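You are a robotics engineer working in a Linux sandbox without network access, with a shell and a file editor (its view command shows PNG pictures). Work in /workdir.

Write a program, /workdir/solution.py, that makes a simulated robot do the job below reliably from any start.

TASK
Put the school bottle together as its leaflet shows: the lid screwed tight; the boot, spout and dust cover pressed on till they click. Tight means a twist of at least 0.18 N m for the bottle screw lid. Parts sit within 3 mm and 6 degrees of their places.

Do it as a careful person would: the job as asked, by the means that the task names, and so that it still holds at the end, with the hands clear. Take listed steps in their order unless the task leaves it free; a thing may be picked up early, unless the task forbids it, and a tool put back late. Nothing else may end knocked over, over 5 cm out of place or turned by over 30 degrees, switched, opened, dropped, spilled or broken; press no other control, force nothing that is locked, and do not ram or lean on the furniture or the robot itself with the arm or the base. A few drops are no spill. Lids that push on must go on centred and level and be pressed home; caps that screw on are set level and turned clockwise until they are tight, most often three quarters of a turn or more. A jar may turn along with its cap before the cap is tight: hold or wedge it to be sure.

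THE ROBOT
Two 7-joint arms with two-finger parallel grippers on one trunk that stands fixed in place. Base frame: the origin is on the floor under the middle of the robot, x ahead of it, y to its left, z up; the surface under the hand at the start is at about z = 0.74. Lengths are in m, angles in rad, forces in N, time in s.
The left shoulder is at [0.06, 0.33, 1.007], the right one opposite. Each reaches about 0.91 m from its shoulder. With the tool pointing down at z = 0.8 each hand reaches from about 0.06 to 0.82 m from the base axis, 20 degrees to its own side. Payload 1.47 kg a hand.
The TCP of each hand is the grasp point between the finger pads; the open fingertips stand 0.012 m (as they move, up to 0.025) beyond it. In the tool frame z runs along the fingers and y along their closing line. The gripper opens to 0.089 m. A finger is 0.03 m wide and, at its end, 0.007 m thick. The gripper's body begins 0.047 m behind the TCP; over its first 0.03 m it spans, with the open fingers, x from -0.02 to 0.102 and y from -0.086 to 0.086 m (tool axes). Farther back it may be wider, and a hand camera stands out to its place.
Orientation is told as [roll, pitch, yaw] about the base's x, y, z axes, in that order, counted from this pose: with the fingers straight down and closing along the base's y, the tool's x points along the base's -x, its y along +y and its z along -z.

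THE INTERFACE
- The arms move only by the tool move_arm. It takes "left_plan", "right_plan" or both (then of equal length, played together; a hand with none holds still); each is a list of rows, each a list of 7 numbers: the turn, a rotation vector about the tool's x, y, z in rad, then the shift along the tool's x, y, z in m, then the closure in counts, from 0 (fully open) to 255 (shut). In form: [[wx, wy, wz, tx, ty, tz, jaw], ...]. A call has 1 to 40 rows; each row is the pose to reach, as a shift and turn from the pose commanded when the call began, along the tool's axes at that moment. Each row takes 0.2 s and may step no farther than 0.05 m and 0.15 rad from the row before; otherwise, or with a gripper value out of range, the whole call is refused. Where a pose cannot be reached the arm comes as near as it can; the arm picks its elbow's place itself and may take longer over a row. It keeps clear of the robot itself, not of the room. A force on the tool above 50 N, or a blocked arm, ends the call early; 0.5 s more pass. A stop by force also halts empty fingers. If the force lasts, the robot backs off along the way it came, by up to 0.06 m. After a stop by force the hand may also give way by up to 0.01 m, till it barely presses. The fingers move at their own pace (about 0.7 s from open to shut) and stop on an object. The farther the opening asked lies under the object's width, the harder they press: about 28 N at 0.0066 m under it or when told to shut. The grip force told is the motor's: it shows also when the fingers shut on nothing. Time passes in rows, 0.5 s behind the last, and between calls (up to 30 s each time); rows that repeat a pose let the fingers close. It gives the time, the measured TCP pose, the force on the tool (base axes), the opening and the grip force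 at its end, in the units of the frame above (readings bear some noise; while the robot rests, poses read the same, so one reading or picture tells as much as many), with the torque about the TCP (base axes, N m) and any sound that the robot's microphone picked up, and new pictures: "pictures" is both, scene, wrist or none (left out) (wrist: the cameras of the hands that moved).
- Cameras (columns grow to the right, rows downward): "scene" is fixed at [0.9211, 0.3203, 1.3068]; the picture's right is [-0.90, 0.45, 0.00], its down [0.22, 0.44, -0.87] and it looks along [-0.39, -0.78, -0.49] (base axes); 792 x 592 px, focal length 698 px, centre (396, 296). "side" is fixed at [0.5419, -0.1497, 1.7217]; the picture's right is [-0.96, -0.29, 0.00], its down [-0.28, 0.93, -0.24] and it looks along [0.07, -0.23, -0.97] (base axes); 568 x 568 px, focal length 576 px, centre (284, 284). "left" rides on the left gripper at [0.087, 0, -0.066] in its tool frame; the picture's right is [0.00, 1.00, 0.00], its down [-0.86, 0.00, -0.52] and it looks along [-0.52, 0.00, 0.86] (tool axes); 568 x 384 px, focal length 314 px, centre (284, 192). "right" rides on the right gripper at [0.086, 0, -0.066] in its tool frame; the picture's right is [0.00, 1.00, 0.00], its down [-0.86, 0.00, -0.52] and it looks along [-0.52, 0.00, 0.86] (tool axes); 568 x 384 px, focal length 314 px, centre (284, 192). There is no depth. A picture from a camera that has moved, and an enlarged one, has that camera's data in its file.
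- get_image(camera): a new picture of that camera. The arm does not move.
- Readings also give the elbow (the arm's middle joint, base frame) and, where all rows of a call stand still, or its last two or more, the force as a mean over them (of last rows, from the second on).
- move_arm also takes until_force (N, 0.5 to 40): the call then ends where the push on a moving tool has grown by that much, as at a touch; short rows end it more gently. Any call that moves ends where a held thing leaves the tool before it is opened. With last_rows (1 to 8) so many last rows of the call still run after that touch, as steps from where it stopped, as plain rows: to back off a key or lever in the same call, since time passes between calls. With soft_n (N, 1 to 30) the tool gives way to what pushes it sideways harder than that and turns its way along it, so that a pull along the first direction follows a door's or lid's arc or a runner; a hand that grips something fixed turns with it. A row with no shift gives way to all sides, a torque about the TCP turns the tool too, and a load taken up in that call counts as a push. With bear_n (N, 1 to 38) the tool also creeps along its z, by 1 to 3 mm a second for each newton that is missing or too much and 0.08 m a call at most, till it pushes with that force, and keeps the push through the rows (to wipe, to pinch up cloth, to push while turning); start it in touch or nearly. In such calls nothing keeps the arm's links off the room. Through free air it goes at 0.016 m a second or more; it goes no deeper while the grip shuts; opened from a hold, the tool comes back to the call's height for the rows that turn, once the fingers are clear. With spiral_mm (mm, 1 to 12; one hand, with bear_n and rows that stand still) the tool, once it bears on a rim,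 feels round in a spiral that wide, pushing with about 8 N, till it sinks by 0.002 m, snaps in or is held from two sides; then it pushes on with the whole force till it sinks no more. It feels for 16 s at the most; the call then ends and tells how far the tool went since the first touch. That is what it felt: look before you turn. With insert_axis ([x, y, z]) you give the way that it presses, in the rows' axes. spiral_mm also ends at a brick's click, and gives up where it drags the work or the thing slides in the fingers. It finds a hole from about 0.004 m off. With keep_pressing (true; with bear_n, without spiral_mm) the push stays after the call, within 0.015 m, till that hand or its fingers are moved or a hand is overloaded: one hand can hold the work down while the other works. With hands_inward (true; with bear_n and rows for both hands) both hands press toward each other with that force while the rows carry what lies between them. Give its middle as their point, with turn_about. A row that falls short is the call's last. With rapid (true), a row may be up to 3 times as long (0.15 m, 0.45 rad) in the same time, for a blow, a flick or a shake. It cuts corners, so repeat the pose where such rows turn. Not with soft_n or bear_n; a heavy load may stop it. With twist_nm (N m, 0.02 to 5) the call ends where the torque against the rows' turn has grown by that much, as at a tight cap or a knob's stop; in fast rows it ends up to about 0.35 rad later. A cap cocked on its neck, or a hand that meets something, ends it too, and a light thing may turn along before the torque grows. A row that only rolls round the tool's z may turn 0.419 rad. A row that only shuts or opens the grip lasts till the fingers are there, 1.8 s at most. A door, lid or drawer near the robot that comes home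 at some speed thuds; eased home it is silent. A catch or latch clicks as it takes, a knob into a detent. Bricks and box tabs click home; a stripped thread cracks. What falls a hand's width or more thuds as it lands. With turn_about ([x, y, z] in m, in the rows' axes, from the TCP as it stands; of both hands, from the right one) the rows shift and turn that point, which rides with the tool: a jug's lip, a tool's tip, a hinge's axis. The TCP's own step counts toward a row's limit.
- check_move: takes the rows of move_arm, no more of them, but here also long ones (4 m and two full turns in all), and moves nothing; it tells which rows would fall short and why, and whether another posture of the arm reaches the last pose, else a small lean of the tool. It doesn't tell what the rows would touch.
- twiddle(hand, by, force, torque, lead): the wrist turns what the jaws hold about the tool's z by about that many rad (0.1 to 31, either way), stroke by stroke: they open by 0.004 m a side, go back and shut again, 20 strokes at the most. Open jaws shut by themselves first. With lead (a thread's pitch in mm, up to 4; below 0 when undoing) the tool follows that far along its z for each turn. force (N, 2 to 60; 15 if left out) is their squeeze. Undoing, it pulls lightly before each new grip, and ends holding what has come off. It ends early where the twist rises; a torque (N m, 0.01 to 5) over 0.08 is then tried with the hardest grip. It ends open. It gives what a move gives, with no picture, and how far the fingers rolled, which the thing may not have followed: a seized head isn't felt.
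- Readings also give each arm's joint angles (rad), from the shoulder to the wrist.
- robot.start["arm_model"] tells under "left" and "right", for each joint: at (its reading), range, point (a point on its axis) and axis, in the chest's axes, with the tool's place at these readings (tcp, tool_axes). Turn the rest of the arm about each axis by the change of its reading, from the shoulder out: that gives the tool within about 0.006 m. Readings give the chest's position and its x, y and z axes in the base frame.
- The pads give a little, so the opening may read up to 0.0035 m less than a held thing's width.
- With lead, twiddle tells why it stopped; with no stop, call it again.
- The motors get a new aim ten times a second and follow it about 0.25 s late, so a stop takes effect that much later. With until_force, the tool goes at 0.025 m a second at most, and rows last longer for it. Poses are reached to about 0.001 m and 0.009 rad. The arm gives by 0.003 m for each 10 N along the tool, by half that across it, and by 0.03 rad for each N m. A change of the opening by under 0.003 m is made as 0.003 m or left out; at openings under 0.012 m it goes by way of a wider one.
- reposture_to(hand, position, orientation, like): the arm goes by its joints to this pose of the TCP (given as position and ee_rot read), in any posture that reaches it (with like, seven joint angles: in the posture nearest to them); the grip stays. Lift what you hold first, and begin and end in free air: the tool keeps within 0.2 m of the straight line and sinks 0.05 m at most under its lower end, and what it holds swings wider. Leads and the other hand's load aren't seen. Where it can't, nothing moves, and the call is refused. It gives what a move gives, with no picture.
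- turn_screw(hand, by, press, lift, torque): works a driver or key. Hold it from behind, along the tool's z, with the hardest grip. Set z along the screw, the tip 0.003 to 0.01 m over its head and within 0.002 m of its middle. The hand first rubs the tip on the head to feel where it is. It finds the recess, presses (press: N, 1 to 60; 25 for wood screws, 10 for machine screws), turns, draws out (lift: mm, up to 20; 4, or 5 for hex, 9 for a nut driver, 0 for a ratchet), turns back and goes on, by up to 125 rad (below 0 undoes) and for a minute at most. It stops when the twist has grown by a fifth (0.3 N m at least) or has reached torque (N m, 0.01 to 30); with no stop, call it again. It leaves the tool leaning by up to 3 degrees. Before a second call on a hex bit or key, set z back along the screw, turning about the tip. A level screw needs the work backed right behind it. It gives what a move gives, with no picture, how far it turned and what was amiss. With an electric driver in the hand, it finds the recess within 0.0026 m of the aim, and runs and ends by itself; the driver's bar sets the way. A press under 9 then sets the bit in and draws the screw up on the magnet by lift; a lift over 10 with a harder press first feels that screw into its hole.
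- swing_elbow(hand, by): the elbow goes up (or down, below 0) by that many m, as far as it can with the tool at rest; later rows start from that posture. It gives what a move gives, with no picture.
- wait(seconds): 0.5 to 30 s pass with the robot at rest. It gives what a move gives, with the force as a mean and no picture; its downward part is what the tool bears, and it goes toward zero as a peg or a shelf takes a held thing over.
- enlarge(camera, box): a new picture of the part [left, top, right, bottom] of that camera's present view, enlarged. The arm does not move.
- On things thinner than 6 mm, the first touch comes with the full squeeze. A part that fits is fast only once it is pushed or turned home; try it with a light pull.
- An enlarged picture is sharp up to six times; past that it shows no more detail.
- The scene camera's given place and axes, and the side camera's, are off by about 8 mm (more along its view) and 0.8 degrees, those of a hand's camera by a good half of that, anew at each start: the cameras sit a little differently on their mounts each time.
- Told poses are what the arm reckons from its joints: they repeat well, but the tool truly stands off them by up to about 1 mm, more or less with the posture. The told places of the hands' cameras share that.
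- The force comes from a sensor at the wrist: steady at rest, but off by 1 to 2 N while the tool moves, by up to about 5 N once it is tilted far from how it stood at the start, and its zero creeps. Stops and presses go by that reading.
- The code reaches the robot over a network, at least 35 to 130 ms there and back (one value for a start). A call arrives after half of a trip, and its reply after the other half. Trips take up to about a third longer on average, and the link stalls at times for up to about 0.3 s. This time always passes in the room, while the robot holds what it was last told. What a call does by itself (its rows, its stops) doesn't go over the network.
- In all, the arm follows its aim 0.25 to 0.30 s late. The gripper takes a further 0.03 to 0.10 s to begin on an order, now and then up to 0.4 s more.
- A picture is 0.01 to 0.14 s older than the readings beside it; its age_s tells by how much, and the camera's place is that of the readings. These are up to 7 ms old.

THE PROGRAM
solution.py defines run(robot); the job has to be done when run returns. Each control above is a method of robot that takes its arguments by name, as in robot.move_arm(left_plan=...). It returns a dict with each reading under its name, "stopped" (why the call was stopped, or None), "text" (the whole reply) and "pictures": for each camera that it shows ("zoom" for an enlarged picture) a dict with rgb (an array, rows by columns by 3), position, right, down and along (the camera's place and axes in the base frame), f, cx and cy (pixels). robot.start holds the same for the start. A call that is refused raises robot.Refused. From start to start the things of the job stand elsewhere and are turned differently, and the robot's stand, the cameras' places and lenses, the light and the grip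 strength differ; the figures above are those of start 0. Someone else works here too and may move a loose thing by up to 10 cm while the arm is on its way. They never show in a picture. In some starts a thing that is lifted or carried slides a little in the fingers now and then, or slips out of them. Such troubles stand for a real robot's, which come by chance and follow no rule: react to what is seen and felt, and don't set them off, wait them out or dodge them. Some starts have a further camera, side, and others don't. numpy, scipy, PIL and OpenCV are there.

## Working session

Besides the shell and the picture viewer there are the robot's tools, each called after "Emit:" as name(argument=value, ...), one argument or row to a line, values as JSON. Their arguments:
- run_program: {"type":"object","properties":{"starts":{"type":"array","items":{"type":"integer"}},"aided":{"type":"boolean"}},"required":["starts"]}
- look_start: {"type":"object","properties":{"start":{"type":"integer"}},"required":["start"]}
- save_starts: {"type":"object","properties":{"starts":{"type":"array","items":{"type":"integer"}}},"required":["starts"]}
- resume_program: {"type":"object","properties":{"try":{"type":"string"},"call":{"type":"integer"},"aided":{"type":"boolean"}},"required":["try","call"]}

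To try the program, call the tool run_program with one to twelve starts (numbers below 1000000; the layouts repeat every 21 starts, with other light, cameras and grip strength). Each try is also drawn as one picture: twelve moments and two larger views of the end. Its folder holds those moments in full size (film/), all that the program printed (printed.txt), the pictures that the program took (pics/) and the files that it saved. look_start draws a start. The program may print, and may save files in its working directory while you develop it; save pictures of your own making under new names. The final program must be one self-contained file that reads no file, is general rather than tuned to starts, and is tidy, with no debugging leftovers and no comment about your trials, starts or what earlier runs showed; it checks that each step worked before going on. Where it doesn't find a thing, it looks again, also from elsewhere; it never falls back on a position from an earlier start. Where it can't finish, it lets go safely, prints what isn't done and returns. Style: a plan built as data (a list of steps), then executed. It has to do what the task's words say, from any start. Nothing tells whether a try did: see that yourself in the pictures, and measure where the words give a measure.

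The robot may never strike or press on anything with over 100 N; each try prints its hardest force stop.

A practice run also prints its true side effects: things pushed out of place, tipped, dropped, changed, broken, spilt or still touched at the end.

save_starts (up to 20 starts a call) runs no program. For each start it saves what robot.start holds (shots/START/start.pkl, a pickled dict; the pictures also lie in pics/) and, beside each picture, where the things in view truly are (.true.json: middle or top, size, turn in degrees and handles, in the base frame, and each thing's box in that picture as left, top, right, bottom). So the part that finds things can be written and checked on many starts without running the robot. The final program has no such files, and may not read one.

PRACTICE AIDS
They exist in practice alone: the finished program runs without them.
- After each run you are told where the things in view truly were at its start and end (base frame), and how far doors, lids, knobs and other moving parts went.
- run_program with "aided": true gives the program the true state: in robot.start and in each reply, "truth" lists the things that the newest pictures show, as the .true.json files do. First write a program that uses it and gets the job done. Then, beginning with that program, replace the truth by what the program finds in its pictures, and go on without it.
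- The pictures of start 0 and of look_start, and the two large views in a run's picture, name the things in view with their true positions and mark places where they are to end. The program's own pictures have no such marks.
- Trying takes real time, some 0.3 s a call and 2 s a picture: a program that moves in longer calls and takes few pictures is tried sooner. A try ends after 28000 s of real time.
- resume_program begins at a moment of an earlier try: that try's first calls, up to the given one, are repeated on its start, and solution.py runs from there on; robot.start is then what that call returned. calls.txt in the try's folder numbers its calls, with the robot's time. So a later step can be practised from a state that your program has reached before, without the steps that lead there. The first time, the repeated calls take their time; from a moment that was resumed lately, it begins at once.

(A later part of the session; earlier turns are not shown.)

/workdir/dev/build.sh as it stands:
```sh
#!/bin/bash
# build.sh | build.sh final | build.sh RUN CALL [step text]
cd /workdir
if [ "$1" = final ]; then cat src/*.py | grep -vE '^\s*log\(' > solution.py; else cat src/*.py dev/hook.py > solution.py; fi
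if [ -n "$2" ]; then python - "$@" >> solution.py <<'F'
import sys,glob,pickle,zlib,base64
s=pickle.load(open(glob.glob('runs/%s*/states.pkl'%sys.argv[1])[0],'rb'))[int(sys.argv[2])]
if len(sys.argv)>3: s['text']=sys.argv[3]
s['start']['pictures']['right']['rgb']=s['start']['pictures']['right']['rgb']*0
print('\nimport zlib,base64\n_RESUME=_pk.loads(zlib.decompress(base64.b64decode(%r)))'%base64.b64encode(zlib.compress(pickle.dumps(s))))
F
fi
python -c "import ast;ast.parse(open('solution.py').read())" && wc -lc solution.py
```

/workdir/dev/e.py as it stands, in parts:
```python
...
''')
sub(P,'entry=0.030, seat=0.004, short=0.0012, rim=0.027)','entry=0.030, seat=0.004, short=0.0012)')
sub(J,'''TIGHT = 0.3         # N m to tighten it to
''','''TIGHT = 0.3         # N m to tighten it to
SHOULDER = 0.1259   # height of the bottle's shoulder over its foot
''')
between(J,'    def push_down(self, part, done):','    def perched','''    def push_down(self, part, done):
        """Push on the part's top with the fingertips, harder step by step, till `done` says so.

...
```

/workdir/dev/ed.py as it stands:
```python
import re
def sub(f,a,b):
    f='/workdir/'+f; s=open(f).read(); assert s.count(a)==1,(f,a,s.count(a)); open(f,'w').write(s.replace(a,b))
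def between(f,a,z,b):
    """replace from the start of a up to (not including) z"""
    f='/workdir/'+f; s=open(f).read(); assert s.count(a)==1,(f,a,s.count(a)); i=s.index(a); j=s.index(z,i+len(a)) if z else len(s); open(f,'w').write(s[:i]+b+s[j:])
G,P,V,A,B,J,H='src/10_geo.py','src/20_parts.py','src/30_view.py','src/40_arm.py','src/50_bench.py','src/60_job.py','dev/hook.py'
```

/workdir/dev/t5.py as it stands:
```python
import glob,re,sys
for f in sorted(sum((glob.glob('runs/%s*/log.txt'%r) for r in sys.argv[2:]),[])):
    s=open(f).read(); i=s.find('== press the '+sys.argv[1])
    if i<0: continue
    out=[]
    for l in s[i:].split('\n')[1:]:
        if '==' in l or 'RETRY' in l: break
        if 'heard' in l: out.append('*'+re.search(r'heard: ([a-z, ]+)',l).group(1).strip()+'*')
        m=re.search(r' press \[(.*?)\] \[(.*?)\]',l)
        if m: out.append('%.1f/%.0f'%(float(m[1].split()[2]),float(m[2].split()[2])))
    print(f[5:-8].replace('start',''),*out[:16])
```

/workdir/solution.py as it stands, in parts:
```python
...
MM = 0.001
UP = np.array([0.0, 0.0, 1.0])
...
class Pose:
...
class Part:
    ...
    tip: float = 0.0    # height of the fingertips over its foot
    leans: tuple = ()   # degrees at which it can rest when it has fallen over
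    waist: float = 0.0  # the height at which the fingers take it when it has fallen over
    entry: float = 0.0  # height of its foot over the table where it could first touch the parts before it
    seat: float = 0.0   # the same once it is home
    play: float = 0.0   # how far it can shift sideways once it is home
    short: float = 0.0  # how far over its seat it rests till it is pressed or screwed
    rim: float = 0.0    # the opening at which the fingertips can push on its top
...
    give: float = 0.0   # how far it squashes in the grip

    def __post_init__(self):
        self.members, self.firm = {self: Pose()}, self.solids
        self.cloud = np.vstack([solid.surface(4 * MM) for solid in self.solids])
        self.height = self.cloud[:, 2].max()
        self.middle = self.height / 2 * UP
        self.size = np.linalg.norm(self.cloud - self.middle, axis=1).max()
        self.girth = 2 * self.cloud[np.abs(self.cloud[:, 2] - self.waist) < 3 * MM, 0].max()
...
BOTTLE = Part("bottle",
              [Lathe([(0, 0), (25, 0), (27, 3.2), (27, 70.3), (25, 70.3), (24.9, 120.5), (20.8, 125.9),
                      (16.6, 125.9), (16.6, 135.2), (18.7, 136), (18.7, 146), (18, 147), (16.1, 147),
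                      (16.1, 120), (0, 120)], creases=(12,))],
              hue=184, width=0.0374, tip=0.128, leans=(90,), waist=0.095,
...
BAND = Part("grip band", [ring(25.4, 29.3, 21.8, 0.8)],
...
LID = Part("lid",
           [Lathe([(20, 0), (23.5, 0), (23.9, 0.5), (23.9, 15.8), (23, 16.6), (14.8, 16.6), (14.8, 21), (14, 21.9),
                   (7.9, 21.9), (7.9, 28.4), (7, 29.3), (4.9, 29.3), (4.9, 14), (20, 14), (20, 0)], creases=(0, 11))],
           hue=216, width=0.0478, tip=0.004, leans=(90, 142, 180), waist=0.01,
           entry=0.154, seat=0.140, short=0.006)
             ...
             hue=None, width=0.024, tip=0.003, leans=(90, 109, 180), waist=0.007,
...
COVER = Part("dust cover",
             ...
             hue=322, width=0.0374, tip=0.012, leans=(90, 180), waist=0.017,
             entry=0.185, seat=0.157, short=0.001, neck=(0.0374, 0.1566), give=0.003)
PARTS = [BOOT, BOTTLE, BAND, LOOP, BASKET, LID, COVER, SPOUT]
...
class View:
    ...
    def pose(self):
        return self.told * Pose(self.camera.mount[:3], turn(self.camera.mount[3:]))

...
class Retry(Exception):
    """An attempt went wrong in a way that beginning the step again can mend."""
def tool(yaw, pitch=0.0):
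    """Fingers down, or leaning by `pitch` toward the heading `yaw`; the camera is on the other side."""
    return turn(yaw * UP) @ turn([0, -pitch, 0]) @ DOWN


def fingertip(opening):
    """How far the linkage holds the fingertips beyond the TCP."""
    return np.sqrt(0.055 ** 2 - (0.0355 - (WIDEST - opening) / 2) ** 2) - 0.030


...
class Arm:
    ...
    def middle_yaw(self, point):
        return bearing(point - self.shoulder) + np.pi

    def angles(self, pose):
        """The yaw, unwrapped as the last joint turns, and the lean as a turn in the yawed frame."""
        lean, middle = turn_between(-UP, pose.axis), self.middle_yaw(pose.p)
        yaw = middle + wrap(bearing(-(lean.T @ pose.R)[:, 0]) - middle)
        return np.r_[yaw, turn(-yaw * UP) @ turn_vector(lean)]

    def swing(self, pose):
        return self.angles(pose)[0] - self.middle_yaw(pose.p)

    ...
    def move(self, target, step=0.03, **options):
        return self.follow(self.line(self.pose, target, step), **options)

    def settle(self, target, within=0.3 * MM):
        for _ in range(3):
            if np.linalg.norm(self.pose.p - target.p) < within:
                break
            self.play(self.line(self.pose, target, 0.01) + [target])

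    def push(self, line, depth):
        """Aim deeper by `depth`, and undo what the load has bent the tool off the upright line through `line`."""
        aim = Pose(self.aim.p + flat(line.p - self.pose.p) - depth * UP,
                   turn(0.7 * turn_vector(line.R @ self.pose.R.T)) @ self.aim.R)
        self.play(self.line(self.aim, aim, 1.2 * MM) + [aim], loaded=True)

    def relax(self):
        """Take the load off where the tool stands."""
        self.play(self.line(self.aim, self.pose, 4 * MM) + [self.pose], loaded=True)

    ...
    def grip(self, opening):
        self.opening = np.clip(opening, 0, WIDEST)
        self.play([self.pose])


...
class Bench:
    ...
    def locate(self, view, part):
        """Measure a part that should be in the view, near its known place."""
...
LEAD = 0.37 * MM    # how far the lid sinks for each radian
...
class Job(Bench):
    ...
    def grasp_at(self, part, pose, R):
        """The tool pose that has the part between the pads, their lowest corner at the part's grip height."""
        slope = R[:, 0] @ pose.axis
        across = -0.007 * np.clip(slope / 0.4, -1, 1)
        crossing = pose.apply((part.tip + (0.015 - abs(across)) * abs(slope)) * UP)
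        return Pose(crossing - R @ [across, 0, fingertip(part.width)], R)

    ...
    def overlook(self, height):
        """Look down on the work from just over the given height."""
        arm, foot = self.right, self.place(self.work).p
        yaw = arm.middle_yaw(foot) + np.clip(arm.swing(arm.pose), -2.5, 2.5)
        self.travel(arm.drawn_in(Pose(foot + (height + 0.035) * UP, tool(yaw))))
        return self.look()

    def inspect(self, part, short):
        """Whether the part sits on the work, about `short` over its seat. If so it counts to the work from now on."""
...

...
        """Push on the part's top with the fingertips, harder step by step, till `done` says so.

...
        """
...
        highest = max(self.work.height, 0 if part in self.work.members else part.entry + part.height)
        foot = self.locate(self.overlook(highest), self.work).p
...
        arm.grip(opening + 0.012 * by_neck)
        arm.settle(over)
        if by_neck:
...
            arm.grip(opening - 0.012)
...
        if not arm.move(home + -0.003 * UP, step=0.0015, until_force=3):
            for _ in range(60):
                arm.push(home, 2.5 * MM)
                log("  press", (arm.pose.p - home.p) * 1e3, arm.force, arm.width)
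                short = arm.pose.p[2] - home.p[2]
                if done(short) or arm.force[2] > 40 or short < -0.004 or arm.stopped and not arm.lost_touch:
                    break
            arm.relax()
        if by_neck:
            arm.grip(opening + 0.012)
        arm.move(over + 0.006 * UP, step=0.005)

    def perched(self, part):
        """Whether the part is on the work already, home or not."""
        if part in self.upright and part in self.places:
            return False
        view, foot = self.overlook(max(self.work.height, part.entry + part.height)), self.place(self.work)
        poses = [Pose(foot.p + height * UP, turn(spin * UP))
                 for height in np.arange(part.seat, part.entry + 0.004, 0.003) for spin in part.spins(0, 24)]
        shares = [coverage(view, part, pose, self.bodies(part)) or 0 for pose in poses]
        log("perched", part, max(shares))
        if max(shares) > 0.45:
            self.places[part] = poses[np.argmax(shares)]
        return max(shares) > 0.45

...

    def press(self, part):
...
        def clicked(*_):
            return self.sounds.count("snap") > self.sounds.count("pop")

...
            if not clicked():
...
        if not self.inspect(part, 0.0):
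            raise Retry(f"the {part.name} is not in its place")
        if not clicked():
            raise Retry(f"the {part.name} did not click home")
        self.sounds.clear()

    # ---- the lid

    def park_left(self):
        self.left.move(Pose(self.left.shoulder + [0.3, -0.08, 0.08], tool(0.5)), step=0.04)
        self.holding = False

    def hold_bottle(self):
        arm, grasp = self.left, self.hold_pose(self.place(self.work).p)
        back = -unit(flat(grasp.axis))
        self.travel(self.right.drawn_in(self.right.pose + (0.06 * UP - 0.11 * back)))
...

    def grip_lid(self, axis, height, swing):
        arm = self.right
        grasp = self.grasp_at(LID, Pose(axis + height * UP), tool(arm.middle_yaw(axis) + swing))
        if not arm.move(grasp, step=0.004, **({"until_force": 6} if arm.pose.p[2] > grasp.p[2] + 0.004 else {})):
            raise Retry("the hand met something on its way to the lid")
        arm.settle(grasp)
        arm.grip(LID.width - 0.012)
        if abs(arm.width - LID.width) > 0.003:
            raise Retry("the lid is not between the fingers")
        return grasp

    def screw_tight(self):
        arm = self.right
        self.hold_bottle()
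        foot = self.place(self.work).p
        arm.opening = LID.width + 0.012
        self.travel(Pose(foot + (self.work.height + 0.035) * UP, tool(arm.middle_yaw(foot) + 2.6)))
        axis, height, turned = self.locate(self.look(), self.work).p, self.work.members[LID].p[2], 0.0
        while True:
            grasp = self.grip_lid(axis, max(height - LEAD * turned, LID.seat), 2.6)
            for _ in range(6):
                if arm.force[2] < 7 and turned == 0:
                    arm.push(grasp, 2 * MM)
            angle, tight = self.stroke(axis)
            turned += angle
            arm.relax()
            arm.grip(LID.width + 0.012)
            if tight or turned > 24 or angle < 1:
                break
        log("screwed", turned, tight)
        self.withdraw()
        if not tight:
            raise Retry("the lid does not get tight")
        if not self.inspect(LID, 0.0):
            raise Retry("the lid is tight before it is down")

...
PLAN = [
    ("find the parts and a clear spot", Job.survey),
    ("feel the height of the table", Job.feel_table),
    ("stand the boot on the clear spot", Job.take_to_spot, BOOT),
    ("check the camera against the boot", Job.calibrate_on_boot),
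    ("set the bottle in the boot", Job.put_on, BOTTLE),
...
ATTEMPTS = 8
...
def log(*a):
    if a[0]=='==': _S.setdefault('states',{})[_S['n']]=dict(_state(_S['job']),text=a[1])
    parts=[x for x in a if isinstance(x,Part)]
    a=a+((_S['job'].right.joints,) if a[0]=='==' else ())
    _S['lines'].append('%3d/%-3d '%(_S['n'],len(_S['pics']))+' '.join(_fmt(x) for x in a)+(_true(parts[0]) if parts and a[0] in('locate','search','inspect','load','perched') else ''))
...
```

```bash
cd /workdir; cut -c1-110 runs/050_start1010/log.txt
```

```text
  1/0   == press the dust cover home [-0.39 0.45 0.80 1.59 -0.34 1.24 1.64]
  4/2   locate assembled bottle [613.6 -184.1 740.4] 0.82 0.58
  8/2     press [0.17 0.15 0.54] [-0.40 0.40 3.00] 0.0000
  9/2     press [0.07 0.25 0.44] [-0.8 -0.1 7.2] 0.0000
 10/2     press [0.07 0.25 0.34] [-1.4 -0.3 10.0] 0.0000
 11/2     press [0.67 0.05 0.54] [-1.9 -0.7 14.4] 0.0000
 12/2     press [0.27 -0.15 0.34] [-2.2 -0.3 16.8] 0.0000
 13/2     press [1.07 0.35 0.44] [-2.8 -1.4 21.4] 0.0000
 14/2     press [0.37 0.15 0.24] [-2.6 -1.5 24.0] 0.0000
 15/2     press [0.37 -0.05 0.24] [-1.7 -1.0 26.2] 0.0000
 16/2     press [0.47 0.15 0.14] [-3.0 -1.6 31.1] 0.0000
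 17/2     press [0.37 0.25 0.14] [-2.1 -1.8 33.0] 0.0000
 18/2     press [0.87 0.45 0.14] [-3.5 -2.6 38.2] 0.0000
 19/2     press [0.67 0.35 0.04] [-2.5 -2.0 40.1] 0.0000
 26/4   locate assembled bottle [614.4 -183.5 740.4] 0.82 0.56
 40/6   locate assembled bottle [613.9 -184.0 740.4] 0.85 0.48
 46/6     press [0.17 0.55 1.94] [0.0 0.0 3.9] 0.0000
 47/6     press [-0.03 0.35 1.84] [-0.1 0.3 6.9] 0.0000
 48/6     press [0.27 0.45 1.74] [0.0 0.2 9.4] 0.0000
 49/6     press [1.17 -0.15 1.34] [-0.1 0.0 13.6] 0.0000
 50/6     press [0.17 0.65 1.44] [0.1 0.0 16.1] 0.0000
 51/6     press [-0.03 0.05 0.24] [-0.2 0.1 17.6] 0.0000
 52/6     press [0.17 0.15 0.24] [-1.6 -0.2 21.8] 0.0000
 53/6     press [0.27 0.25 0.24] [-1.9 -0.4 24.5] 0.0000
 54/6     press [0.97 0.65 0.14] [-3.6 -1.5 29.7] 0.0000
 55/6     press [0.57 0.35 0.04] [-2.6 -0.7 31.7] 0.0000
 56/6     press [0.77 0.35 0.04] [-1.6 -1.1 34.3] 0.0000
 57/6     press [0.67 0.35 -0.06] [-1.7 -1.0 40.0] 0.0000
 58/6     press [0.67 0.45 -0.06] [-1.8 -0.8 40.7] 0.0000
 65/8   locate assembled bottle [615.3 -184.7 740.4] 0.83 0.55
 79/10  locate assembled bottle [615.5 -184.0 740.4] 0.85 0.53
 85/10    press [0.13 0.07 1.84] [-0.1 0.2 4.0] 0.0000
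 86/10    press [0.93 -0.13 1.74] [-0.3 0.2 6.9] 0.0000
 87/10    press [-0.37 0.07 1.64] [0.2 0.0 9.3] 0.0000
 88/10    press [0.73 0.37 1.54] [0.1 -0.4 13.4] 0.0000
 89/10    press [0.73 0.27 1.44] [0.1 -0.1 16.1] 0.0000
 90/10    press [-0.07 -0.13 0.34] [-0.6 0.0 17.5] 0.0000
 91/10    press [0.03 -0.03 0.24] [-1.7 -0.6 21.8] 0.0000
 92/10    press [0.73 0.27 0.14] [-2.3 -1.0 25.0] 0.0000
 93/10    press [0.83 0.47 0.14] [-3.0 -1.7 29.9] 0.0000
 94/10    press [0.63 0.37 0.04] [-1.4 -0.6 31.2] 0.0000
 95/10    press [0.83 0.27 0.04] [-1.4 0.1 34.0] 0.0000
 96/10    press [0.83 0.37 -0.06] [-1.4 -0.5 38.0] 0.0000
 97/10    press [0.63 0.57 -0.06] [-0.4 -0.8 40.1] 0.0000
104/12    either [0.23 0.73 0.00] [-0.00 -0.00 0.00] 0.74 [0.41 0.38 0.67] [-0.55 -0.24 -0.00] 0.75
104/12  inspect dust cover [616.2 -184.4 740.4] 0.53 off [0.76 0.10 0.00] 0.0115 0.74 0.85
104/12  RETRY the dust cover did not click home
119/16  search assembled bottle [616.5 -184.6 740.4] 0.60
124/18  locate assembled bottle [616.2 -184.7 740.4] 0.70 0.72
130/18    press [0.23 0.38 0.53] [0.10 -0.50 3.00] 0.0000
131/18    press [0.03 0.28 0.43] [0.6 -0.6 7.2] 0.0000
132/18    press [0.13 -0.02 0.33] [-0.6 -0.6 10.2] 0.0000
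133/18    press [0.93 0.58 0.33] [-1.5 -1.2 14.9] 0.0000
134/18    press [0.63 0.18 0.23] [-1.5 -1.3 17.8] 0.0000
135/18    press [0.23 0.48 0.23] [-0.1 -1.3 20.0] 0.0000
136/18    press [0.53 0.48 0.23] [-1.6 -2.2 25.3] 0.0000
137/18    press [0.53 0.38 0.13] [-2.0 -1.7 27.8] 0.0000
138/18    press [0.63 0.48 0.13] [-1.1 -1.2 31.9] 0.0000
139/18    press [0.73 0.78 0.13] [-2.0 -1.7 35.0] 0.0000
140/18    press [0.63 0.78 0.03] [-1.0 -1.4 38.8] 0.0000
141/18    press [0.53 0.58 0.03] [0.3 -0.2 41.1] 0.0000
148/20  locate assembled bottle [616.5 -183.9 740.4] 0.71 0.77
159/22  locate assembled bottle [616.1 -185.9 740.4] 0.71 0.52
165/22    press [0.08 0.03 2.03] [0.1 0.1 3.1] 0.0000
166/22    press [0.68 0.53 1.83] [0.0 -0.4 7.6] 0.0000
167/22    press [0.58 0.13 1.73] [0.1 0.1 10.3] 0.0000
168/22    press [0.68 0.13 1.53] [0.0 -0.4 14.7] 0.0000
169/22    press [0.98 0.63 1.43] [0.3 -0.3 17.0] 0.0000
170/22    press [-0.12 0.13 0.23] [-0.2 0.0 18.5] 0.0000
171/22    press [-0.02 0.23 0.23] [-1.9 -1.0 23.6] 0.0000
172/22    press [0.18 0.33 0.13] [-1.1 -0.8 25.7] 0.0000
173/22    press [0.38 0.33 0.13] [-2.6 -0.8 30.6] 0.0000
174/22    press [0.48 0.23 0.13] [-1.8 -1.4 33.3] 0.0000
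175/22    press [0.58 0.43 0.03] [-3.5 -2.4 38.5] 0.0000
176/22    press [0.48 0.33 0.03] [-1.6 -1.8 40.7] 0.0000
183/24  locate assembled bottle [617.1 -184.6 740.4] 0.69 0.76
196/26  locate assembled bottle [616.9 -185.8 740.4] 0.72 0.52
202/26    press [0.29 0.35 1.93] [0.00 0.30 3.00] 0.0000
203/26    press [0.49 0.15 1.73] [0.1 0.2 7.2] 0.0000
204/26    press [0.79 0.25 1.63] [-0.1 0.0 9.9] 0.0000
205/26    press [0.19 0.65 1.33] [-0.2 0.0 14.7] 0.0000
206/26    press [0.69 -0.05 1.23] [0.0 0.1 17.0] 0.0000
207/26    press [-0.11 0.45 0.23] [-0.4 0.5 18.6] 0.0000
208/26    press [0.09 0.45 0.23] [-2.3 -0.3 23.2] 0.0000
209/26    press [0.19 0.55 0.13] [-1.3 0.4 25.9] 0.0000
210/26    press [0.39 0.85 0.13] [-2.7 -1.1 30.1] 0.0000
211/26    press [0.49 0.75 0.23] [-3.8 -0.4 33.3] 0.0000
212/26    press [0.39 0.65 0.13] [-1.8 0.8 35.6] 0.0000
213/26    press [0.69 0.55 0.13] [-2.7 0.0 40.0] 0.0000
214/26    press [0.59 0.55 0.13] [-1.7 1.0 42.7] 0.0000
221/28    either [0.00 -0.01 0.00] [-0.00 -0.00 -0.00] 0.98 [0.11 0.05 0.26] [-0.22 -0.32 -0.00] 0.98
221/28  inspect dust cover [618.2 -184.3 740.4] 0.70 off [-0.01 -0.01 0.00] 0.0053 0.98 0.83
221/28  RETRY the dust cover did not click home
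238/32  search assembled bottle [618.5 -184.8 740.4] 0.58
243/34  locate assembled bottle [618.5 -184.6 740.4] 0.67 0.70
249/34    press [0.87 0.47 0.73] [-0.4 -0.8 3.1] 0.0000
250/34    press [-0.03 -0.23 0.43] [0.0 -1.0 7.4] 0.0000
251/34    press [0.27 0.47 0.43] [-0.9 -1.7 10.9] 0.0000
252/34    press [0.17 0.77 0.33] [-0.8 -1.9 15.1] 0.0000
253/34    press [0.07 0.47 0.23] [-0.8 -1.3 17.8] 0.0000
254/34    press [0.57 0.47 0.23] [-2.4 -2.3 22.4] 0.0000
255/34    press [0.37 0.37 0.13] [-2.2 -1.4 25.2] 0.0000
256/34    press [0.57 0.57 0.13] [-3.0 -2.2 28.0] 0.0000
257/34    press [0.37 0.57 0.03] [-2.2 -1.9 32.6] 0.0000
258/34    press [0.67 0.67 0.03] [-2.4 -1.3 34.7] 0.0000
259/34    press [0.47 0.57 -0.07] [-1.2 -1.1 39.0] 0.0000
260/34    press [0.57 0.67 -0.07] [-0.1 -1.1 41.4] 0.0000
267/36  locate assembled bottle [619.0 -183.7 740.4] 0.70 0.60
278/38  locate assembled bottle [618.1 -183.2 740.4] 0.71 0.56
284/38    press [0.10 0.31 2.03] [-0.10 0.30 2.90] 0.0000
285/38    press [-0.00 0.91 1.73] [0.0 -0.3 7.4] 0.0000
286/38    press [0.50 0.41 1.63] [-0.2 0.0 10.2] 0.0000
287/38    press [0.80 0.31 1.53] [0.0 0.1 12.8] 0.0000
288/38    press [0.50 0.41 1.23] [0.4 0.0 17.1] 0.0000
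289/38    press [-0.40 0.61 0.33] [-1.9 -0.1 19.0] 0.0000
290/38    press [-0.10 0.51 0.23] [-3.0 0.0 23.8] 0.0000
291/38    press [0.50 0.71 0.13] [-3.7 -0.5 27.2] 0.0000
292/38    press [-0.00 0.51 0.03] [-3.3 -0.3 30.9] 0.0000
293/38    press [0.10 0.41 0.03] [-3.1 0.1 33.7] 0.0000
294/38    press [0.70 0.41 0.03] [-5.0 -0.4 38.6] 0.0000
295/38    press [0.40 0.41 -0.07] [-3.8 -0.2 41.0] 0.0000
302/40  locate assembled bottle [619.7 -182.2 740.4] 0.68 0.71
315/42  locate assembled bottle [619.4 -183.3 740.4] 0.71 0.57
321/42    press [0.21 0.16 2.13] [0.20 -0.80 2.90] 0.0000
322/42    press [-0.19 0.16 1.83] [0.4 -0.6 7.4] 0.0000
323/42    press [0.51 0.76 1.73] [0.0 -0.5 10.3] 0.0000
324/42    press [0.01 0.26 1.63] [0.2 -0.3 13.0] 0.0000
325/42    press [0.51 0.76 1.43] [0.2 -0.1 17.0] 0.0000
326/42    press [0.21 0.16 0.33] [-0.9 -0.7 19.5] 0.0000
327/42    press [0.41 0.16 0.23] [-1.7 -0.9 23.6] 0.0000
328/42    press [0.41 0.26 0.13] [-0.5 -1.0 26.4] 0.0000
329/42    press [0.41 0.26 0.13] [-1.2 -0.8 30.9] 0.0000
330/42    press [0.71 0.36 0.13] [-2.2 -1.5 33.9] 0.0000
331/42    press [0.51 0.36 0.03] [-0.4 -0.7 36.6] 0.0000
332/42    press [0.61 0.26 0.03] [0.2 -1.4 40.6] 0.0000
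339/44    either [-0.04 0.21 0.00] [-0.00 -0.00 0.00] 0.95 [0.07 0.31 0.33] [-0.19 -0.28 0.00] 0.95
339/44  inspect dust cover [619.8 -182.4 740.4] 0.53 off [0.18 0.11 0.00] 0.0039 0.95 0.83
339/44  RETRY the dust cover did not click home
356/48  search assembled bottle [619.9 -182.6 740.4] 0.58
361/50  locate assembled bottle [619.9 -182.9 740.4] 0.69 0.57
365/50    press [0.31 0.20 0.53] [-0.4 -0.5 3.5] 0.0000
366/50    press [0.51 0.10 0.43] [-1.1 -0.2 7.8] 0.0000
367/50    press [0.21 0.20 0.33] [-0.5 -0.9 10.1] 0.0000
368/50    press [0.51 0.60 0.33] [-1.5 -1.8 15.2] 0.0000
369/50    press [0.31 0.40 0.23] [-0.8 -1.5 17.5] 0.0000
370/50    press [0.31 0.50 0.23] [-1.2 -2.1 20.5] 0.0000
371/50    press [0.51 0.40 0.23] [-1.3 -1.4 25.2] 0.0000
372/50    press [0.41 0.50 0.13] [-0.7 -2.1 27.8] 0.0000
373/50    press [0.41 0.50 0.13] [-1.4 -1.8 32.1] 0.0000
374/50    press [0.51 0.40 0.13] [-1.7 -1.3 34.8] 0.0000
375/50    press [0.51 0.60 0.03] [-1.2 -2.0 38.8] 0.0000
376/50    press [0.41 0.60 0.03] [1.3 -1.3 41.5] 0.0000
383/52  locate assembled bottle [620.3 -182.0 740.4] 0.70 0.63
397/54  locate assembled bottle [621.7 -181.8 740.4] 0.72 0.57
403/54    press [-0.53 0.06 1.73] [0.1 0.2 3.2] 0.0000
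404/54    press [0.47 0.46 1.73] [-0.4 -0.4 7.1] 0.0000
405/54    press [0.07 0.86 1.63] [-0.1 -0.6 10.4] 0.0000
406/54    press [0.17 0.36 1.43] [-0.2 -0.3 14.6] 0.0000
407/54    press [0.77 0.36 1.23] [0.1 -0.3 17.3] 0.0000
408/54    press [0.07 0.56 0.33] [-1.0 -0.1 18.8] 0.0000
409/54    press [-0.03 0.46 0.23] [0.5 0.8 22.8] 0.0000
410/54    press [0.17 0.66 0.23] [-0.9 -0.5 25.9] 0.0000
411/54    press [0.37 0.56 0.23] [-1.8 -0.3 30.2] 0.0000
412/54    press [0.87 0.56 -0.07] [-2.8 -0.9 33.3] 0.0000
413/54    press [0.67 0.56 -0.07] [-0.7 -0.1 35.7] 0.0000
414/54    press [0.47 0.36 -0.07] [1.0 0.9 39.6] 0.0000
415/54    press [0.57 0.36 -0.17] [0.2 0.1 42.7] 0.0000
422/56  locate assembled bottle [621.6 -181.2 740.4] 0.69 0.55
436/58  locate assembled bottle [623.0 -181.7 740.4] 0.71 0.57
442/58    press [0.24 0.52 1.83] [0.00 -0.60 2.90] 0.0000
443/58    press [0.34 0.02 1.63] [-0.2 -0.3 7.0] 0.0000
444/58    press [0.44 0.42 1.53] [-0.2 -0.6 10.1] 0.0000
445/58    press [1.04 0.62 1.43] [-0.3 -0.7 13.0] 0.0000
446/58    press [0.04 0.32 1.63] [0.0 -0.6 17.2] 0.0000
447/58    press [0.04 0.12 0.43] [-1.4 -0.7 19.1] 0.0000
448/58    press [0.04 0.22 0.33] [-1.1 -1.2 23.3] 0.0000
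449/58    press [0.34 0.52 0.33] [-2.5 -1.6 26.3] 0.0000
450/58    press [0.24 0.42 0.23] [-1.0 -1.5 30.4] 0.0000
451/58    press [0.44 0.42 0.23] [-1.6 -1.9 33.5] 0.0000
452/58    press [0.44 0.42 0.23] [-2.0 -1.4 36.2] 0.0000
453/58    press [0.84 0.62 0.13] [-1.9 -1.7 40.7] 0.0000
460/60    either [0.03 0.40 0.00] [-0.00 -0.00 0.00] 0.98 [0.14 0.47 0.28] [-0.20 -0.30 0.00] 0.98
460/60  inspect dust cover [623.8 -180.8 740.4] 0.63 off [0.38 0.12 0.00] 0.0065 0.98 0.83
460/60  RETRY the dust cover did not click home
465/60  untwisted [-1.03 -0.64 0.61 2.14 0.36 1.56 2.62]
479/64  search assembled bottle [623.9 -180.8 740.4] 0.59
484/66  locate assembled bottle [623.6 -180.7 740.4] 0.68 0.76
490/66    press [0.03 0.20 0.83] [0.10 -0.80 2.70] 0.0000
491/66    press [-0.17 -0.00 0.63] [0.8 -0.1 7.1] 0.0000
492/66    press [0.13 0.30 0.43] [-0.1 -1.3 10.2] 0.0000
493/66    press [0.63 0.60 0.53] [-1.0 -2.1 15.3] 0.0000
494/66    press [0.53 0.20 0.43] [-1.6 -1.6 17.7] 0.0000
495/66    press [0.53 0.40 0.33] [-0.7 -2.5 22.2] 0.0000
496/66    press [0.53 0.40 0.23] [-1.1 -1.7 24.9] 0.0000
497/66    press [0.23 0.40 0.13] [0.5 -1.8 27.2] 0.0000
498/66    press [0.43 0.40 0.13] [-0.4 -1.5 31.8] 0.0000
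499/66    press [0.53 0.60 0.13] [-1.0 -2.8 35.1] 0.0000
500/66    press [0.33 0.50 0.13] [0.2 -1.6 38.8] 0.0000
501/66    press [0.43 0.60 0.03] [-0.6 -2.2 42.0] 0.0000
508/68  locate assembled bottle [623.7 -180.1 740.4] 0.70 0.69
521/70  locate assembled bottle [624.2 -180.5 740.4] 0.72 0.57
527/70    press [0.46 0.11 2.33] [-0.40 -0.60 3.00] 0.0000
528/70    press [0.36 0.51 1.73] [-0.3 -0.5 7.0] 0.0000
529/70    press [0.46 0.61 1.63] [-0.3 -0.8 10.0] 0.0000
530/70    press [0.16 0.01 1.53] [-0.3 -0.5 14.1] 0.0000
531/70    press [0.46 0.51 1.23] [-0.1 -0.6 17.0] 0.0000
532/70    press [0.16 -0.09 0.43] [-1.3 -1.1 19.1] 0.0000
533/70    press [0.36 0.21 0.43] [-2.1 -2.7 23.7] 0.0000
534/70    press [0.36 0.21 0.33] [-2.0 -1.9 26.3] 0.0000
535/70    press [0.36 0.21 0.33] [-1.1 -2.0 29.0] 0.0000
536/70    press [0.36 0.81 0.33] [-2.0 -3.2 33.7] 0.0000
537/70    press [0.46 0.71 0.23] [-2.2 -2.6 36.3] 0.0000
538/70    press [0.36 0.61 0.23] [-0.9 -2.0 40.0] 0.0000
539/70    press [0.36 0.61 0.23] [-1.1 -1.3 42.9] 0.0000
546/72  locate assembled bottle [624.8 -179.2 740.4] 0.70 0.74
560/74  locate assembled bottle [624.4 -180.3 740.4] 0.72 0.55
566/74    press [0.04 0.62 2.03] [-0.40 -0.80 3.00] 0.0000
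567/74    press [0.04 0.22 1.83] [-0.3 -0.6 7.3] 0.0000
568/74    press [0.64 0.12 1.73] [-0.6 -0.6 10.6] 0.0000
569/74    press [0.14 0.62 1.63] [-0.2 -0.9 13.1] 0.0000
570/74    press [0.74 0.42 1.23] [-0.1 -0.7 17.2] 0.0000
571/74    press [-0.16 -0.08 0.33] [-1.8 -1.8 19.1] 0.0000
572/74    press [0.34 0.32 0.33] [-2.6 -2.8 23.9] 0.0000
573/74    press [0.54 0.22 0.23] [-3.3 -3.3 26.9] 0.0000
574/74    press [0.34 0.02 0.13] [-1.7 -2.4 29.1] 0.0000
575/74    press [0.44 0.12 0.03] [-2.6 -3.2 33.8] 0.0000
576/74    press [0.44 0.32 0.03] [-2.8 -4.4 38.4] 0.0000
577/74    press [0.64 0.42 0.03] [-2.0 -3.4 40.8] 0.0000
584/76    either [0.04 0.49 0.00] [-0.00 -0.00 0.00] 0.97 [0.16 0.53 0.23] [-0.20 -0.33 0.00] 0.97
584/76  inspect dust cover [625.3 -178.3 740.4] 0.61 off [0.47 0.15 0.00] 0.0049 0.97 0.83
584/76  RETRY the dust cover did not click home
589/76  untwisted [-1.01 -0.64 0.60 2.14 0.35 1.55 2.62]
602/80  search assembled bottle [625.3 -178.7 740.4] 0.58
607/82  locate assembled bottle [625.1 -178.9 740.4] 0.69 0.70
613/82    press [0.76 0.39 0.93] [-1.0 -0.1 4.5] 0.0000
614/82    press [-0.04 0.19 0.73] [-0.9 -0.9 7.5] 0.0000
615/82    press [0.66 0.09 0.53] [-1.8 -1.0 10.6] 0.0000
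616/82    press [0.26 0.09 0.33] [-1.8 -1.4 14.9] 0.0000
617/82    press [0.26 0.39 0.33] [-2.3 -1.8 17.9] 0.0000
618/82    press [0.36 0.39 0.23] [-1.8 -2.3 22.1] 0.0000
619/82    press [0.36 0.39 0.13] [-1.4 -1.6 24.9] 0.0000
620/82    press [0.36 0.49 0.13] [-2.6 -2.6 28.3] 0.0000
621/82    press [0.36 0.29 0.13] [-0.8 -2.0 32.1] 0.0000
622/82    press [0.46 0.39 0.03] [-2.1 -2.6 35.3] 0.0000
623/82    press [0.56 0.59 0.03] [-2.7 -2.2 39.5] 0.0000
624/82    press [0.46 0.79 0.13] [-1.6 -2.8 42.3] 0.0000
631/84  locate assembled bottle [625.7 -178.1 740.4] 0.71 0.76
644/86  locate assembled bottle [623.5 -177.7 740.4] 0.71 0.54
650/86    press [-0.16 0.42 2.03] [-0.20 -0.40 2.90] 0.0000
651/86    press [0.54 0.12 1.93] [-0.3 -0.6 7.5] 0.0000
652/86    press [0.34 0.52 1.83] [-0.3 -0.6 10.4] 0.0000
653/86    press [0.44 0.22 1.73] [-0.3 -0.7 12.9] 0.0000
654/86    press [0.34 0.62 1.13] [-0.1 -0.4 17.3] 0.0000
655/86    press [-0.06 0.22 0.03] [-1.4 -1.4 19.7] 0.0000
656/86    press [0.24 0.22 0.03] [-2.8 -1.6 24.1] 0.0000
657/86    press [0.24 0.22 -0.07] [-1.7 -1.9 26.7] 0.0000
658/86    press [0.24 0.32 -0.07] [-2.8 -2.5 30.3] 0.0000
659/86    press [0.44 0.52 -0.07] [-3.6 -2.4 34.4] 0.0000
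660/86    press [0.34 0.42 -0.17] [-2.1 -1.8 37.9] 0.0000
661/86    press [0.54 0.22 0.13] [-3.0 -2.2 41.2] 0.0000
668/88  locate assembled bottle [624.5 -176.5 740.4] 0.69 0.72
681/90  locate assembled bottle [626.0 -177.0 740.4] 0.70 0.58
685/90    press [0.21 0.13 2.13] [-0.10 -0.10 3.00] 0.0000
686/90    press [0.41 0.03 1.93] [-0.3 -0.4 7.4] 0.0000
687/90    press [0.31 0.33 1.83] [-0.3 -0.8 10.2] 0.0000
688/90    press [0.71 0.33 1.53] [-0.2 -0.3 12.9] 0.0000
689/90    press [0.41 0.83 1.33] [0.1 -0.6 17.3] 0.0000
690/90     ! stopped in row 4 (right hand): the force on the tool passed its limit at 50 N (the readings are f
690/90    press [-0.19 0.23 0.83] [0.10 -0.10 0.60] 0.0000
697/92    either [-0.06 0.10 0.00] [0.00 -0.00 -0.00] 0.93 [0.07 0.39 0.76] [-0.24 -0.28 -0.00] 0.95
697/92  inspect dust cover [626.2 -176.3 740.4] 0.56 off [0.07 0.10 0.00] 0.0026 0.93 0.84
697/92  RETRY the dust cover did not click home
702/92  untwisted [-1.02 -0.64 0.61 2.14 0.35 1.55 2.62]
716/96  search assembled bottle [626.3 -176.3 740.4] 0.58
721/98  locate assembled bottle [626.4 -176.2 740.4] 0.68 0.59
727/98    press [-0.78 0.63 0.73] [0.8 -0.6 3.1] 0.0000
728/98    press [0.62 0.13 0.53] [1.0 -0.3 7.0] 0.0000
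729/98    press [0.22 0.33 0.53] [1.4 -0.9 10.1] 0.0000
730/98    press [0.72 0.13 0.43] [1.7 -1.4 12.8] 0.0000
731/98    press [0.32 0.23 0.33] [2.4 -0.8 16.9] 0.0000
732/98    press [0.42 0.33 0.23] [2.4 -1.0 19.6] 0.0000
733/98    press [0.42 0.53 0.13] [1.3 -1.4 24.5] 0.0000
734/98    press [0.32 0.53 0.13] [0.5 -2.0 27.4] 0.0000
735/98    press [0.22 0.43 0.03] [1.8 -1.5 31.1] 0.0000
736/98    press [0.42 0.53 0.03] [0.7 -2.1 34.3] 0.0000
737/98    press [0.32 0.43 0.03] [0.2 -1.5 38.5] 0.0000
738/98    press [0.42 0.53 0.03] [-0.6 -2.2 41.7] 0.0000
745/100 locate assembled bottle [625.3 -175.4 740.4] 0.67 0.43
758/102 locate assembled bottle [624.9 -176.4 740.4] 0.70 0.51
764/102   press [0.56 0.39 2.13] [-0.2 -0.4 3.1] 0.0000
765/102   press [0.46 0.39 1.93] [-0.3 -1.0 7.5] 0.0000
766/102   press [0.06 0.49 1.83] [0.0 -0.6 10.3] 0.0000
767/102   press [-0.04 0.19 1.73] [0.1 -0.6 13.0] 0.0000
768/102   press [0.76 0.29 1.43] [0.1 -0.9 17.1] 0.0000
769/102   press [-0.04 -0.31 0.43] [0.4 -1.3 18.8] 0.0000
770/102   press [0.06 -0.01 0.43] [-1.2 -3.3 23.8] 0.0000
771/102   press [0.26 0.19 0.33] [-1.8 -2.9 26.6] 0.0000
772/102   press [0.66 0.19 0.03] [-2.7 -3.9 29.8] 0.0000
773/102   press [0.36 0.09 -0.07] [-2.0 -3.3 33.8] 0.0000
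774/102   press [0.76 0.39 -0.07] [-2.8 -4.5 38.6] 0.0000
775/102   press [0.56 0.39 -0.07] [-1.3 -3.5 40.7] 0.0000
782/104 locate assembled bottle [626.3 -174.8 740.4] 0.69 0.61
795/106 locate assembled bottle [624.8 -174.8 740.4] 0.71 0.52
801/106   press [0.42 0.20 2.13] [-0.20 -0.70 2.90] 0.0000
802/106   press [0.32 0.60 1.83] [-0.1 -0.8 7.4] 0.0000
803/106   press [-0.18 0.80 1.73] [-0.1 -0.6 10.2] 0.0000
804/106   press [1.12 0.40 1.53] [-0.3 -0.4 14.4] 0.0000
805/106   press [0.22 0.20 1.63] [-0.1 -0.7 16.9] 0.0000
806/106   press [-0.18 0.30 0.23] [-0.7 -1.0 18.7] 0.0000
807/106   press [-0.08 0.40 0.13] [-1.2 -1.4 23.1] 0.0000
808/106   press [0.12 0.50 0.13] [-1.4 -0.9 26.2] 0.0000
809/106   press [0.22 0.60 0.13] [-3.3 -2.1 31.3] 0.0000
810/106   press [0.62 0.30 0.43] [-2.6 -0.9 33.3] 0.0000
811/106   press [0.62 0.40 0.33] [-2.0 -1.7 36.3] 0.0000
812/106   press [0.62 0.40 0.33] [-2.7 -1.5 40.6] 0.0000
819/108   either [0.03 0.16 0.00] [-0.00 -0.00 0.00] 0.95 [0.16 0.32 0.48] [-0.22 -0.31 0.00] 0.95
819/108 inspect dust cover [625.7 -173.2 740.4] 0.65 off [0.16 0.03 0.00] 0.0049 0.95 0.83
819/108 RETRY the dust cover did not click home
824/108 untwisted [-1.03 -0.64 0.61 2.14 0.35 1.55 2.62]
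837/112 search assembled bottle [625.7 -173.3 740.4] 0.58
842/114 locate assembled bottle [625.8 -173.2 740.4] 0.70 0.69
848/114   press [0.31 0.09 0.93] [-0.4 -0.9 4.6] 0.0000
849/114   press [0.01 -0.11 0.83] [0.4 -0.6 7.1] 0.0000
850/114   press [0.21 0.09 0.73] [-1.2 -1.9 10.5] 0.0000
851/114   press [0.21 0.19 0.63] [-1.3 -2.3 14.9] 0.0000
852/114   press [0.61 0.39 0.63] [-1.5 -2.8 17.5] 0.0000
853/114   press [0.21 0.39 0.53] [-1.5 -2.9 22.0] 0.0000
854/114   press [0.21 0.49 0.53] [-1.6 -3.0 24.9] 0.0000
855/114   press [0.51 0.89 0.23] [-2.0 -2.7 27.4] 0.0000
856/114   press [0.41 0.79 0.23] [-0.6 -1.9 31.3] 0.0000
857/114   press [0.41 0.89 0.23] [-1.4 -2.6 34.3] 0.0000
858/114   press [0.41 0.99 0.13] [-1.8 -2.2 38.6] 0.0000
859/114   press [0.41 0.79 0.13] [0.7 0.0 40.6] 0.0000
866/116 locate assembled bottle [626.0 -172.7 740.4] 0.69 0.69
879/118 locate assembled bottle [626.0 -172.8 740.4] 0.71 0.52
885/118   press [0.05 0.16 2.23] [0.2 -0.8 3.3] 0.0000
886/118   press [0.55 0.36 1.83] [-0.2 -0.9 7.4] 0.0000
887/118   press [0.25 0.26 1.73] [0.1 -0.6 10.4] 0.0000
888/118   press [0.25 0.36 1.53] [0.1 -0.8 14.4] 0.0000
889/118   press [0.45 0.86 1.43] [0.1 -0.8 17.1] 0.0000
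890/118   press [0.45 0.06 0.33] [-0.2 -0.5 18.4] 0.0000
891/118   press [0.35 0.16 0.23] [0.4 -1.2 23.0] 0.0000
892/118   press [0.45 0.26 0.23] [-0.5 -1.9 26.2] 0.0000
893/118   press [0.35 0.36 0.13] [1.0 -1.2 29.5] 0.0000
894/118   press [0.35 0.46 0.13] [-0.2 -2.1 33.1] 0.0000
895/118   press [0.45 0.36 0.13] [-0.4 -1.6 36.1] 0.0000
896/118   press [0.45 0.56 0.13] [0.6 -2.1 39.7] 0.0000
897/118   press [0.45 0.46 0.13] [-0.1 -1.5 42.6] 0.0000
904/120 locate assembled bottle [626.0 -171.4 740.4] 0.68 0.52
918/122 locate assembled bottle [626.1 -171.3 740.4] 0.72 0.58
924/122   press [0.10 0.36 1.93] [0.1 -0.8 3.2] 0.0000
925/122   press [0.60 0.06 1.93] [-0.4 -0.9 7.4] 0.0000
926/122   press [0.60 0.36 1.83] [-0.2 -1.3 10.3] 0.0000
927/122   press [-0.10 0.76 1.73] [0.0 -0.9 14.6] 0.0000
928/122   press [0.90 0.16 1.33] [0.2 -0.8 16.8] 0.0000
929/122   press [-0.30 -0.14 0.53] [-2.0 -2.0 19.5] 0.0000
930/122   press [0.20 0.36 0.53] [-2.4 -2.6 23.5] 0.0000
931/122   press [-0.10 0.16 0.33] [-2.1 -2.4 26.2] 0.0000
932/122   press [0.30 0.76 0.23] [-3.0 -3.7 30.6] 0.0000
933/122   press [0.50 0.66 0.23] [-3.8 -3.2 33.9] 0.0000
934/122   press [0.20 0.46 0.13] [-1.8 -2.3 37.6] 0.0000
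935/122   press [0.30 0.66 0.13] [-2.8 -2.8 40.5] 0.0000
942/124   either [0.03 0.20 0.00] [-0.00 -0.00 0.00] 0.98 [0.13 0.34 0.44] [-0.21 -0.27 0.00] 0.98
942/124 inspect dust cover [627.3 -170.2 740.4] 0.72 off [0.19 0.05 0.00] 0.0051 0.98 0.84
942/124 RETRY the dust cover did not click home
947/124 untwisted [-1.02 -0.64 0.60 2.14 0.35 1.55 2.63]
cpu 346
```

```bash
cd /workdir/dev; cat > e1.py <<'F'
from ed import *
between(J,'''    def push_down(self, part, done):
''','''    def perched(self, part):
''','''    def push_down(self, part, done, by_neck=False):
        """Push on the part's top with the fingertips, harder step by step, till `done` says so.

        By the neck, they raise the bottle a little and then push on its shoulder, which clicks it into the boot.
        """
        arm, by_neck = self.right, by_neck or part is BOTTLE
        opening, ledge = part.neck if by_neck else (part.rim, part.seat + part.height)
        highest = max(self.work.height, 0 if part in self.work.members else part.entry + part.height)
        foot = self.locate(self.overlook(highest), self.work).p
        home = Pose(foot + (ledge + fingertip(opening)) * UP, tool(arm.angles(arm.pose)[0]))
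        over = home + (highest - ledge + 0.006) * UP
        arm.grip(opening + 0.012 * by_neck)
        arm.settle(over)
        if by_neck:
            arm.move(home + 0.0025 * UP, step=0.004, until_force=6)
            arm.grip(opening - 0.012)
            if abs(arm.width - opening) > 0.004:
                raise Retry("the neck is not between the fingers")
            arm.move(arm.pose + 0.004 * UP, step=0.002)
        if not arm.move(home + -0.003 * UP, step=0.0015, until_force=3):
            for _ in range(60):
                arm.push(home, 2.5 * MM)
                log("  press", (arm.pose.p - home.p) * 1e3, arm.force, arm.width)
                short = arm.pose.p[2] - home.p[2]
                if done(short) or arm.force[2] > 40 or short < -0.004 or arm.stopped and not arm.lost_touch:
                    break
            arm.relax()
        if by_neck:
            arm.grip(opening + 0.012)
        arm.move(over + 0.006 * UP, step=0.005)

''')
between(J,'''    def grip_on_work(self, part, foot, swing):
''','''    # ---- the lid
''','''    def press(self, part):
        """Press till the part clicks. A pop tells that it or the boot has come loose, and calls for one more click."""
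        def clicked(*_):
            return self.sounds.count("snap") > self.sounds.count("pop")

        for by_neck in (False, True):
            if not clicked():
                self.push_down(part, clicked, by_neck)
        if not self.inspect(part, 0.0):
            raise Retry(f"the {part.name} is not in its place")
        if not clicked():
            raise Retry(f"the {part.name} did not click home")
        self.sounds.clear()

''')
sub(J,'''    def screw_tight(self):
''','''    def grip_lid(self, axis, height, swing):
        arm = self.right
        grasp = self.grasp_at(LID, Pose(axis + height * UP), tool(arm.middle_yaw(axis) + swing))
        if not arm.move(grasp, step=0.004, **({"until_force": 6} if arm.pose.p[2] > grasp.p[2] + 0.004 else {})):
            raise Retry("the hand met something on its way to the lid")
        arm.settle(grasp)
        arm.grip(LID.width - 0.012)
        if abs(arm.width - LID.width) > 0.003:
            raise Retry("the lid is not between the fingers")
        return grasp

    def screw_tight(self):
''')
sub(J,"self.grip_on_work(LID, axis + max(height - LEAD * turned, LID.seat) * UP, 2.6)","self.grip_lid(axis, max(height - LEAD * turned, LID.seat), 2.6)")
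sub(J,'''SHOULDER = 0.1259   # height of the bottle's shoulder over its foot
''','')
sub(P,'''    give: float = 0.0 ''','''    neck: tuple = ()    # once it is on: the width of the bottle's neck, and the height of the shoulder under that
    give: float = 0.0 ''')
sub(P,"entry=0.030, seat=0.004, short=0.0012)","entry=0.030, seat=0.004, short=0.0012, neck=(0.0374, 0.1299))")
sub(P,"entry=0.1693, seat=0.162, short=0.0016)","entry=0.1693, seat=0.162, short=0.0016, neck=(0.0296, 0.1566))")
sub(P,"short=0.001, give=0.003)","short=0.001, neck=(0.0374, 0.1566), give=0.003)")
F
python e1.py; cd ..; cat > dev/lifttest.py <<'F'

def _lift(job):
    arm=job.right
    foot=job.locate(job.overlook(job.work.height),job.work).p
    arm.grip(LID.width+0.012)
    job.grip_lid(foot,LID.seat,arm.swing(arm.pose))
    arm.move(arm.pose+0.05*UP,step=0.005)
PLAN[-1:]=[("lift test",_lift)]; ATTEMPTS=1
Job.retire=lambda j:None
F
dev/build.sh 043_start1010 461; cat dev/lifttest.py >> solution.py; cat >> solution.py <<'F'
_i3=Job.__init__
def _init3(s,r): _i3(s,r); s.sounds+=['snap','pop']
Job.__init__=_init3
F
```

```text
  1723 296138 solution.py
```

Emit:
resume_program(
  try="043_start1010",
  call=484,
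)

```text
start 1010: the simulator could not run this start; take another
```

```bash
cd /workdir; python dev/t5.py dust 051 | cut -c1-400; grep -v "  press" runs/051_start1010/log.txt | cut -c1-110 | head -20; grep "  press" runs/051_start1010/log.txt | tail -7| cut -c1-80
```

```text
grep: runs/051_start1010/log.txt: No such file or directory
grep: runs/051_start1010/log.txt: No such file or directory
```

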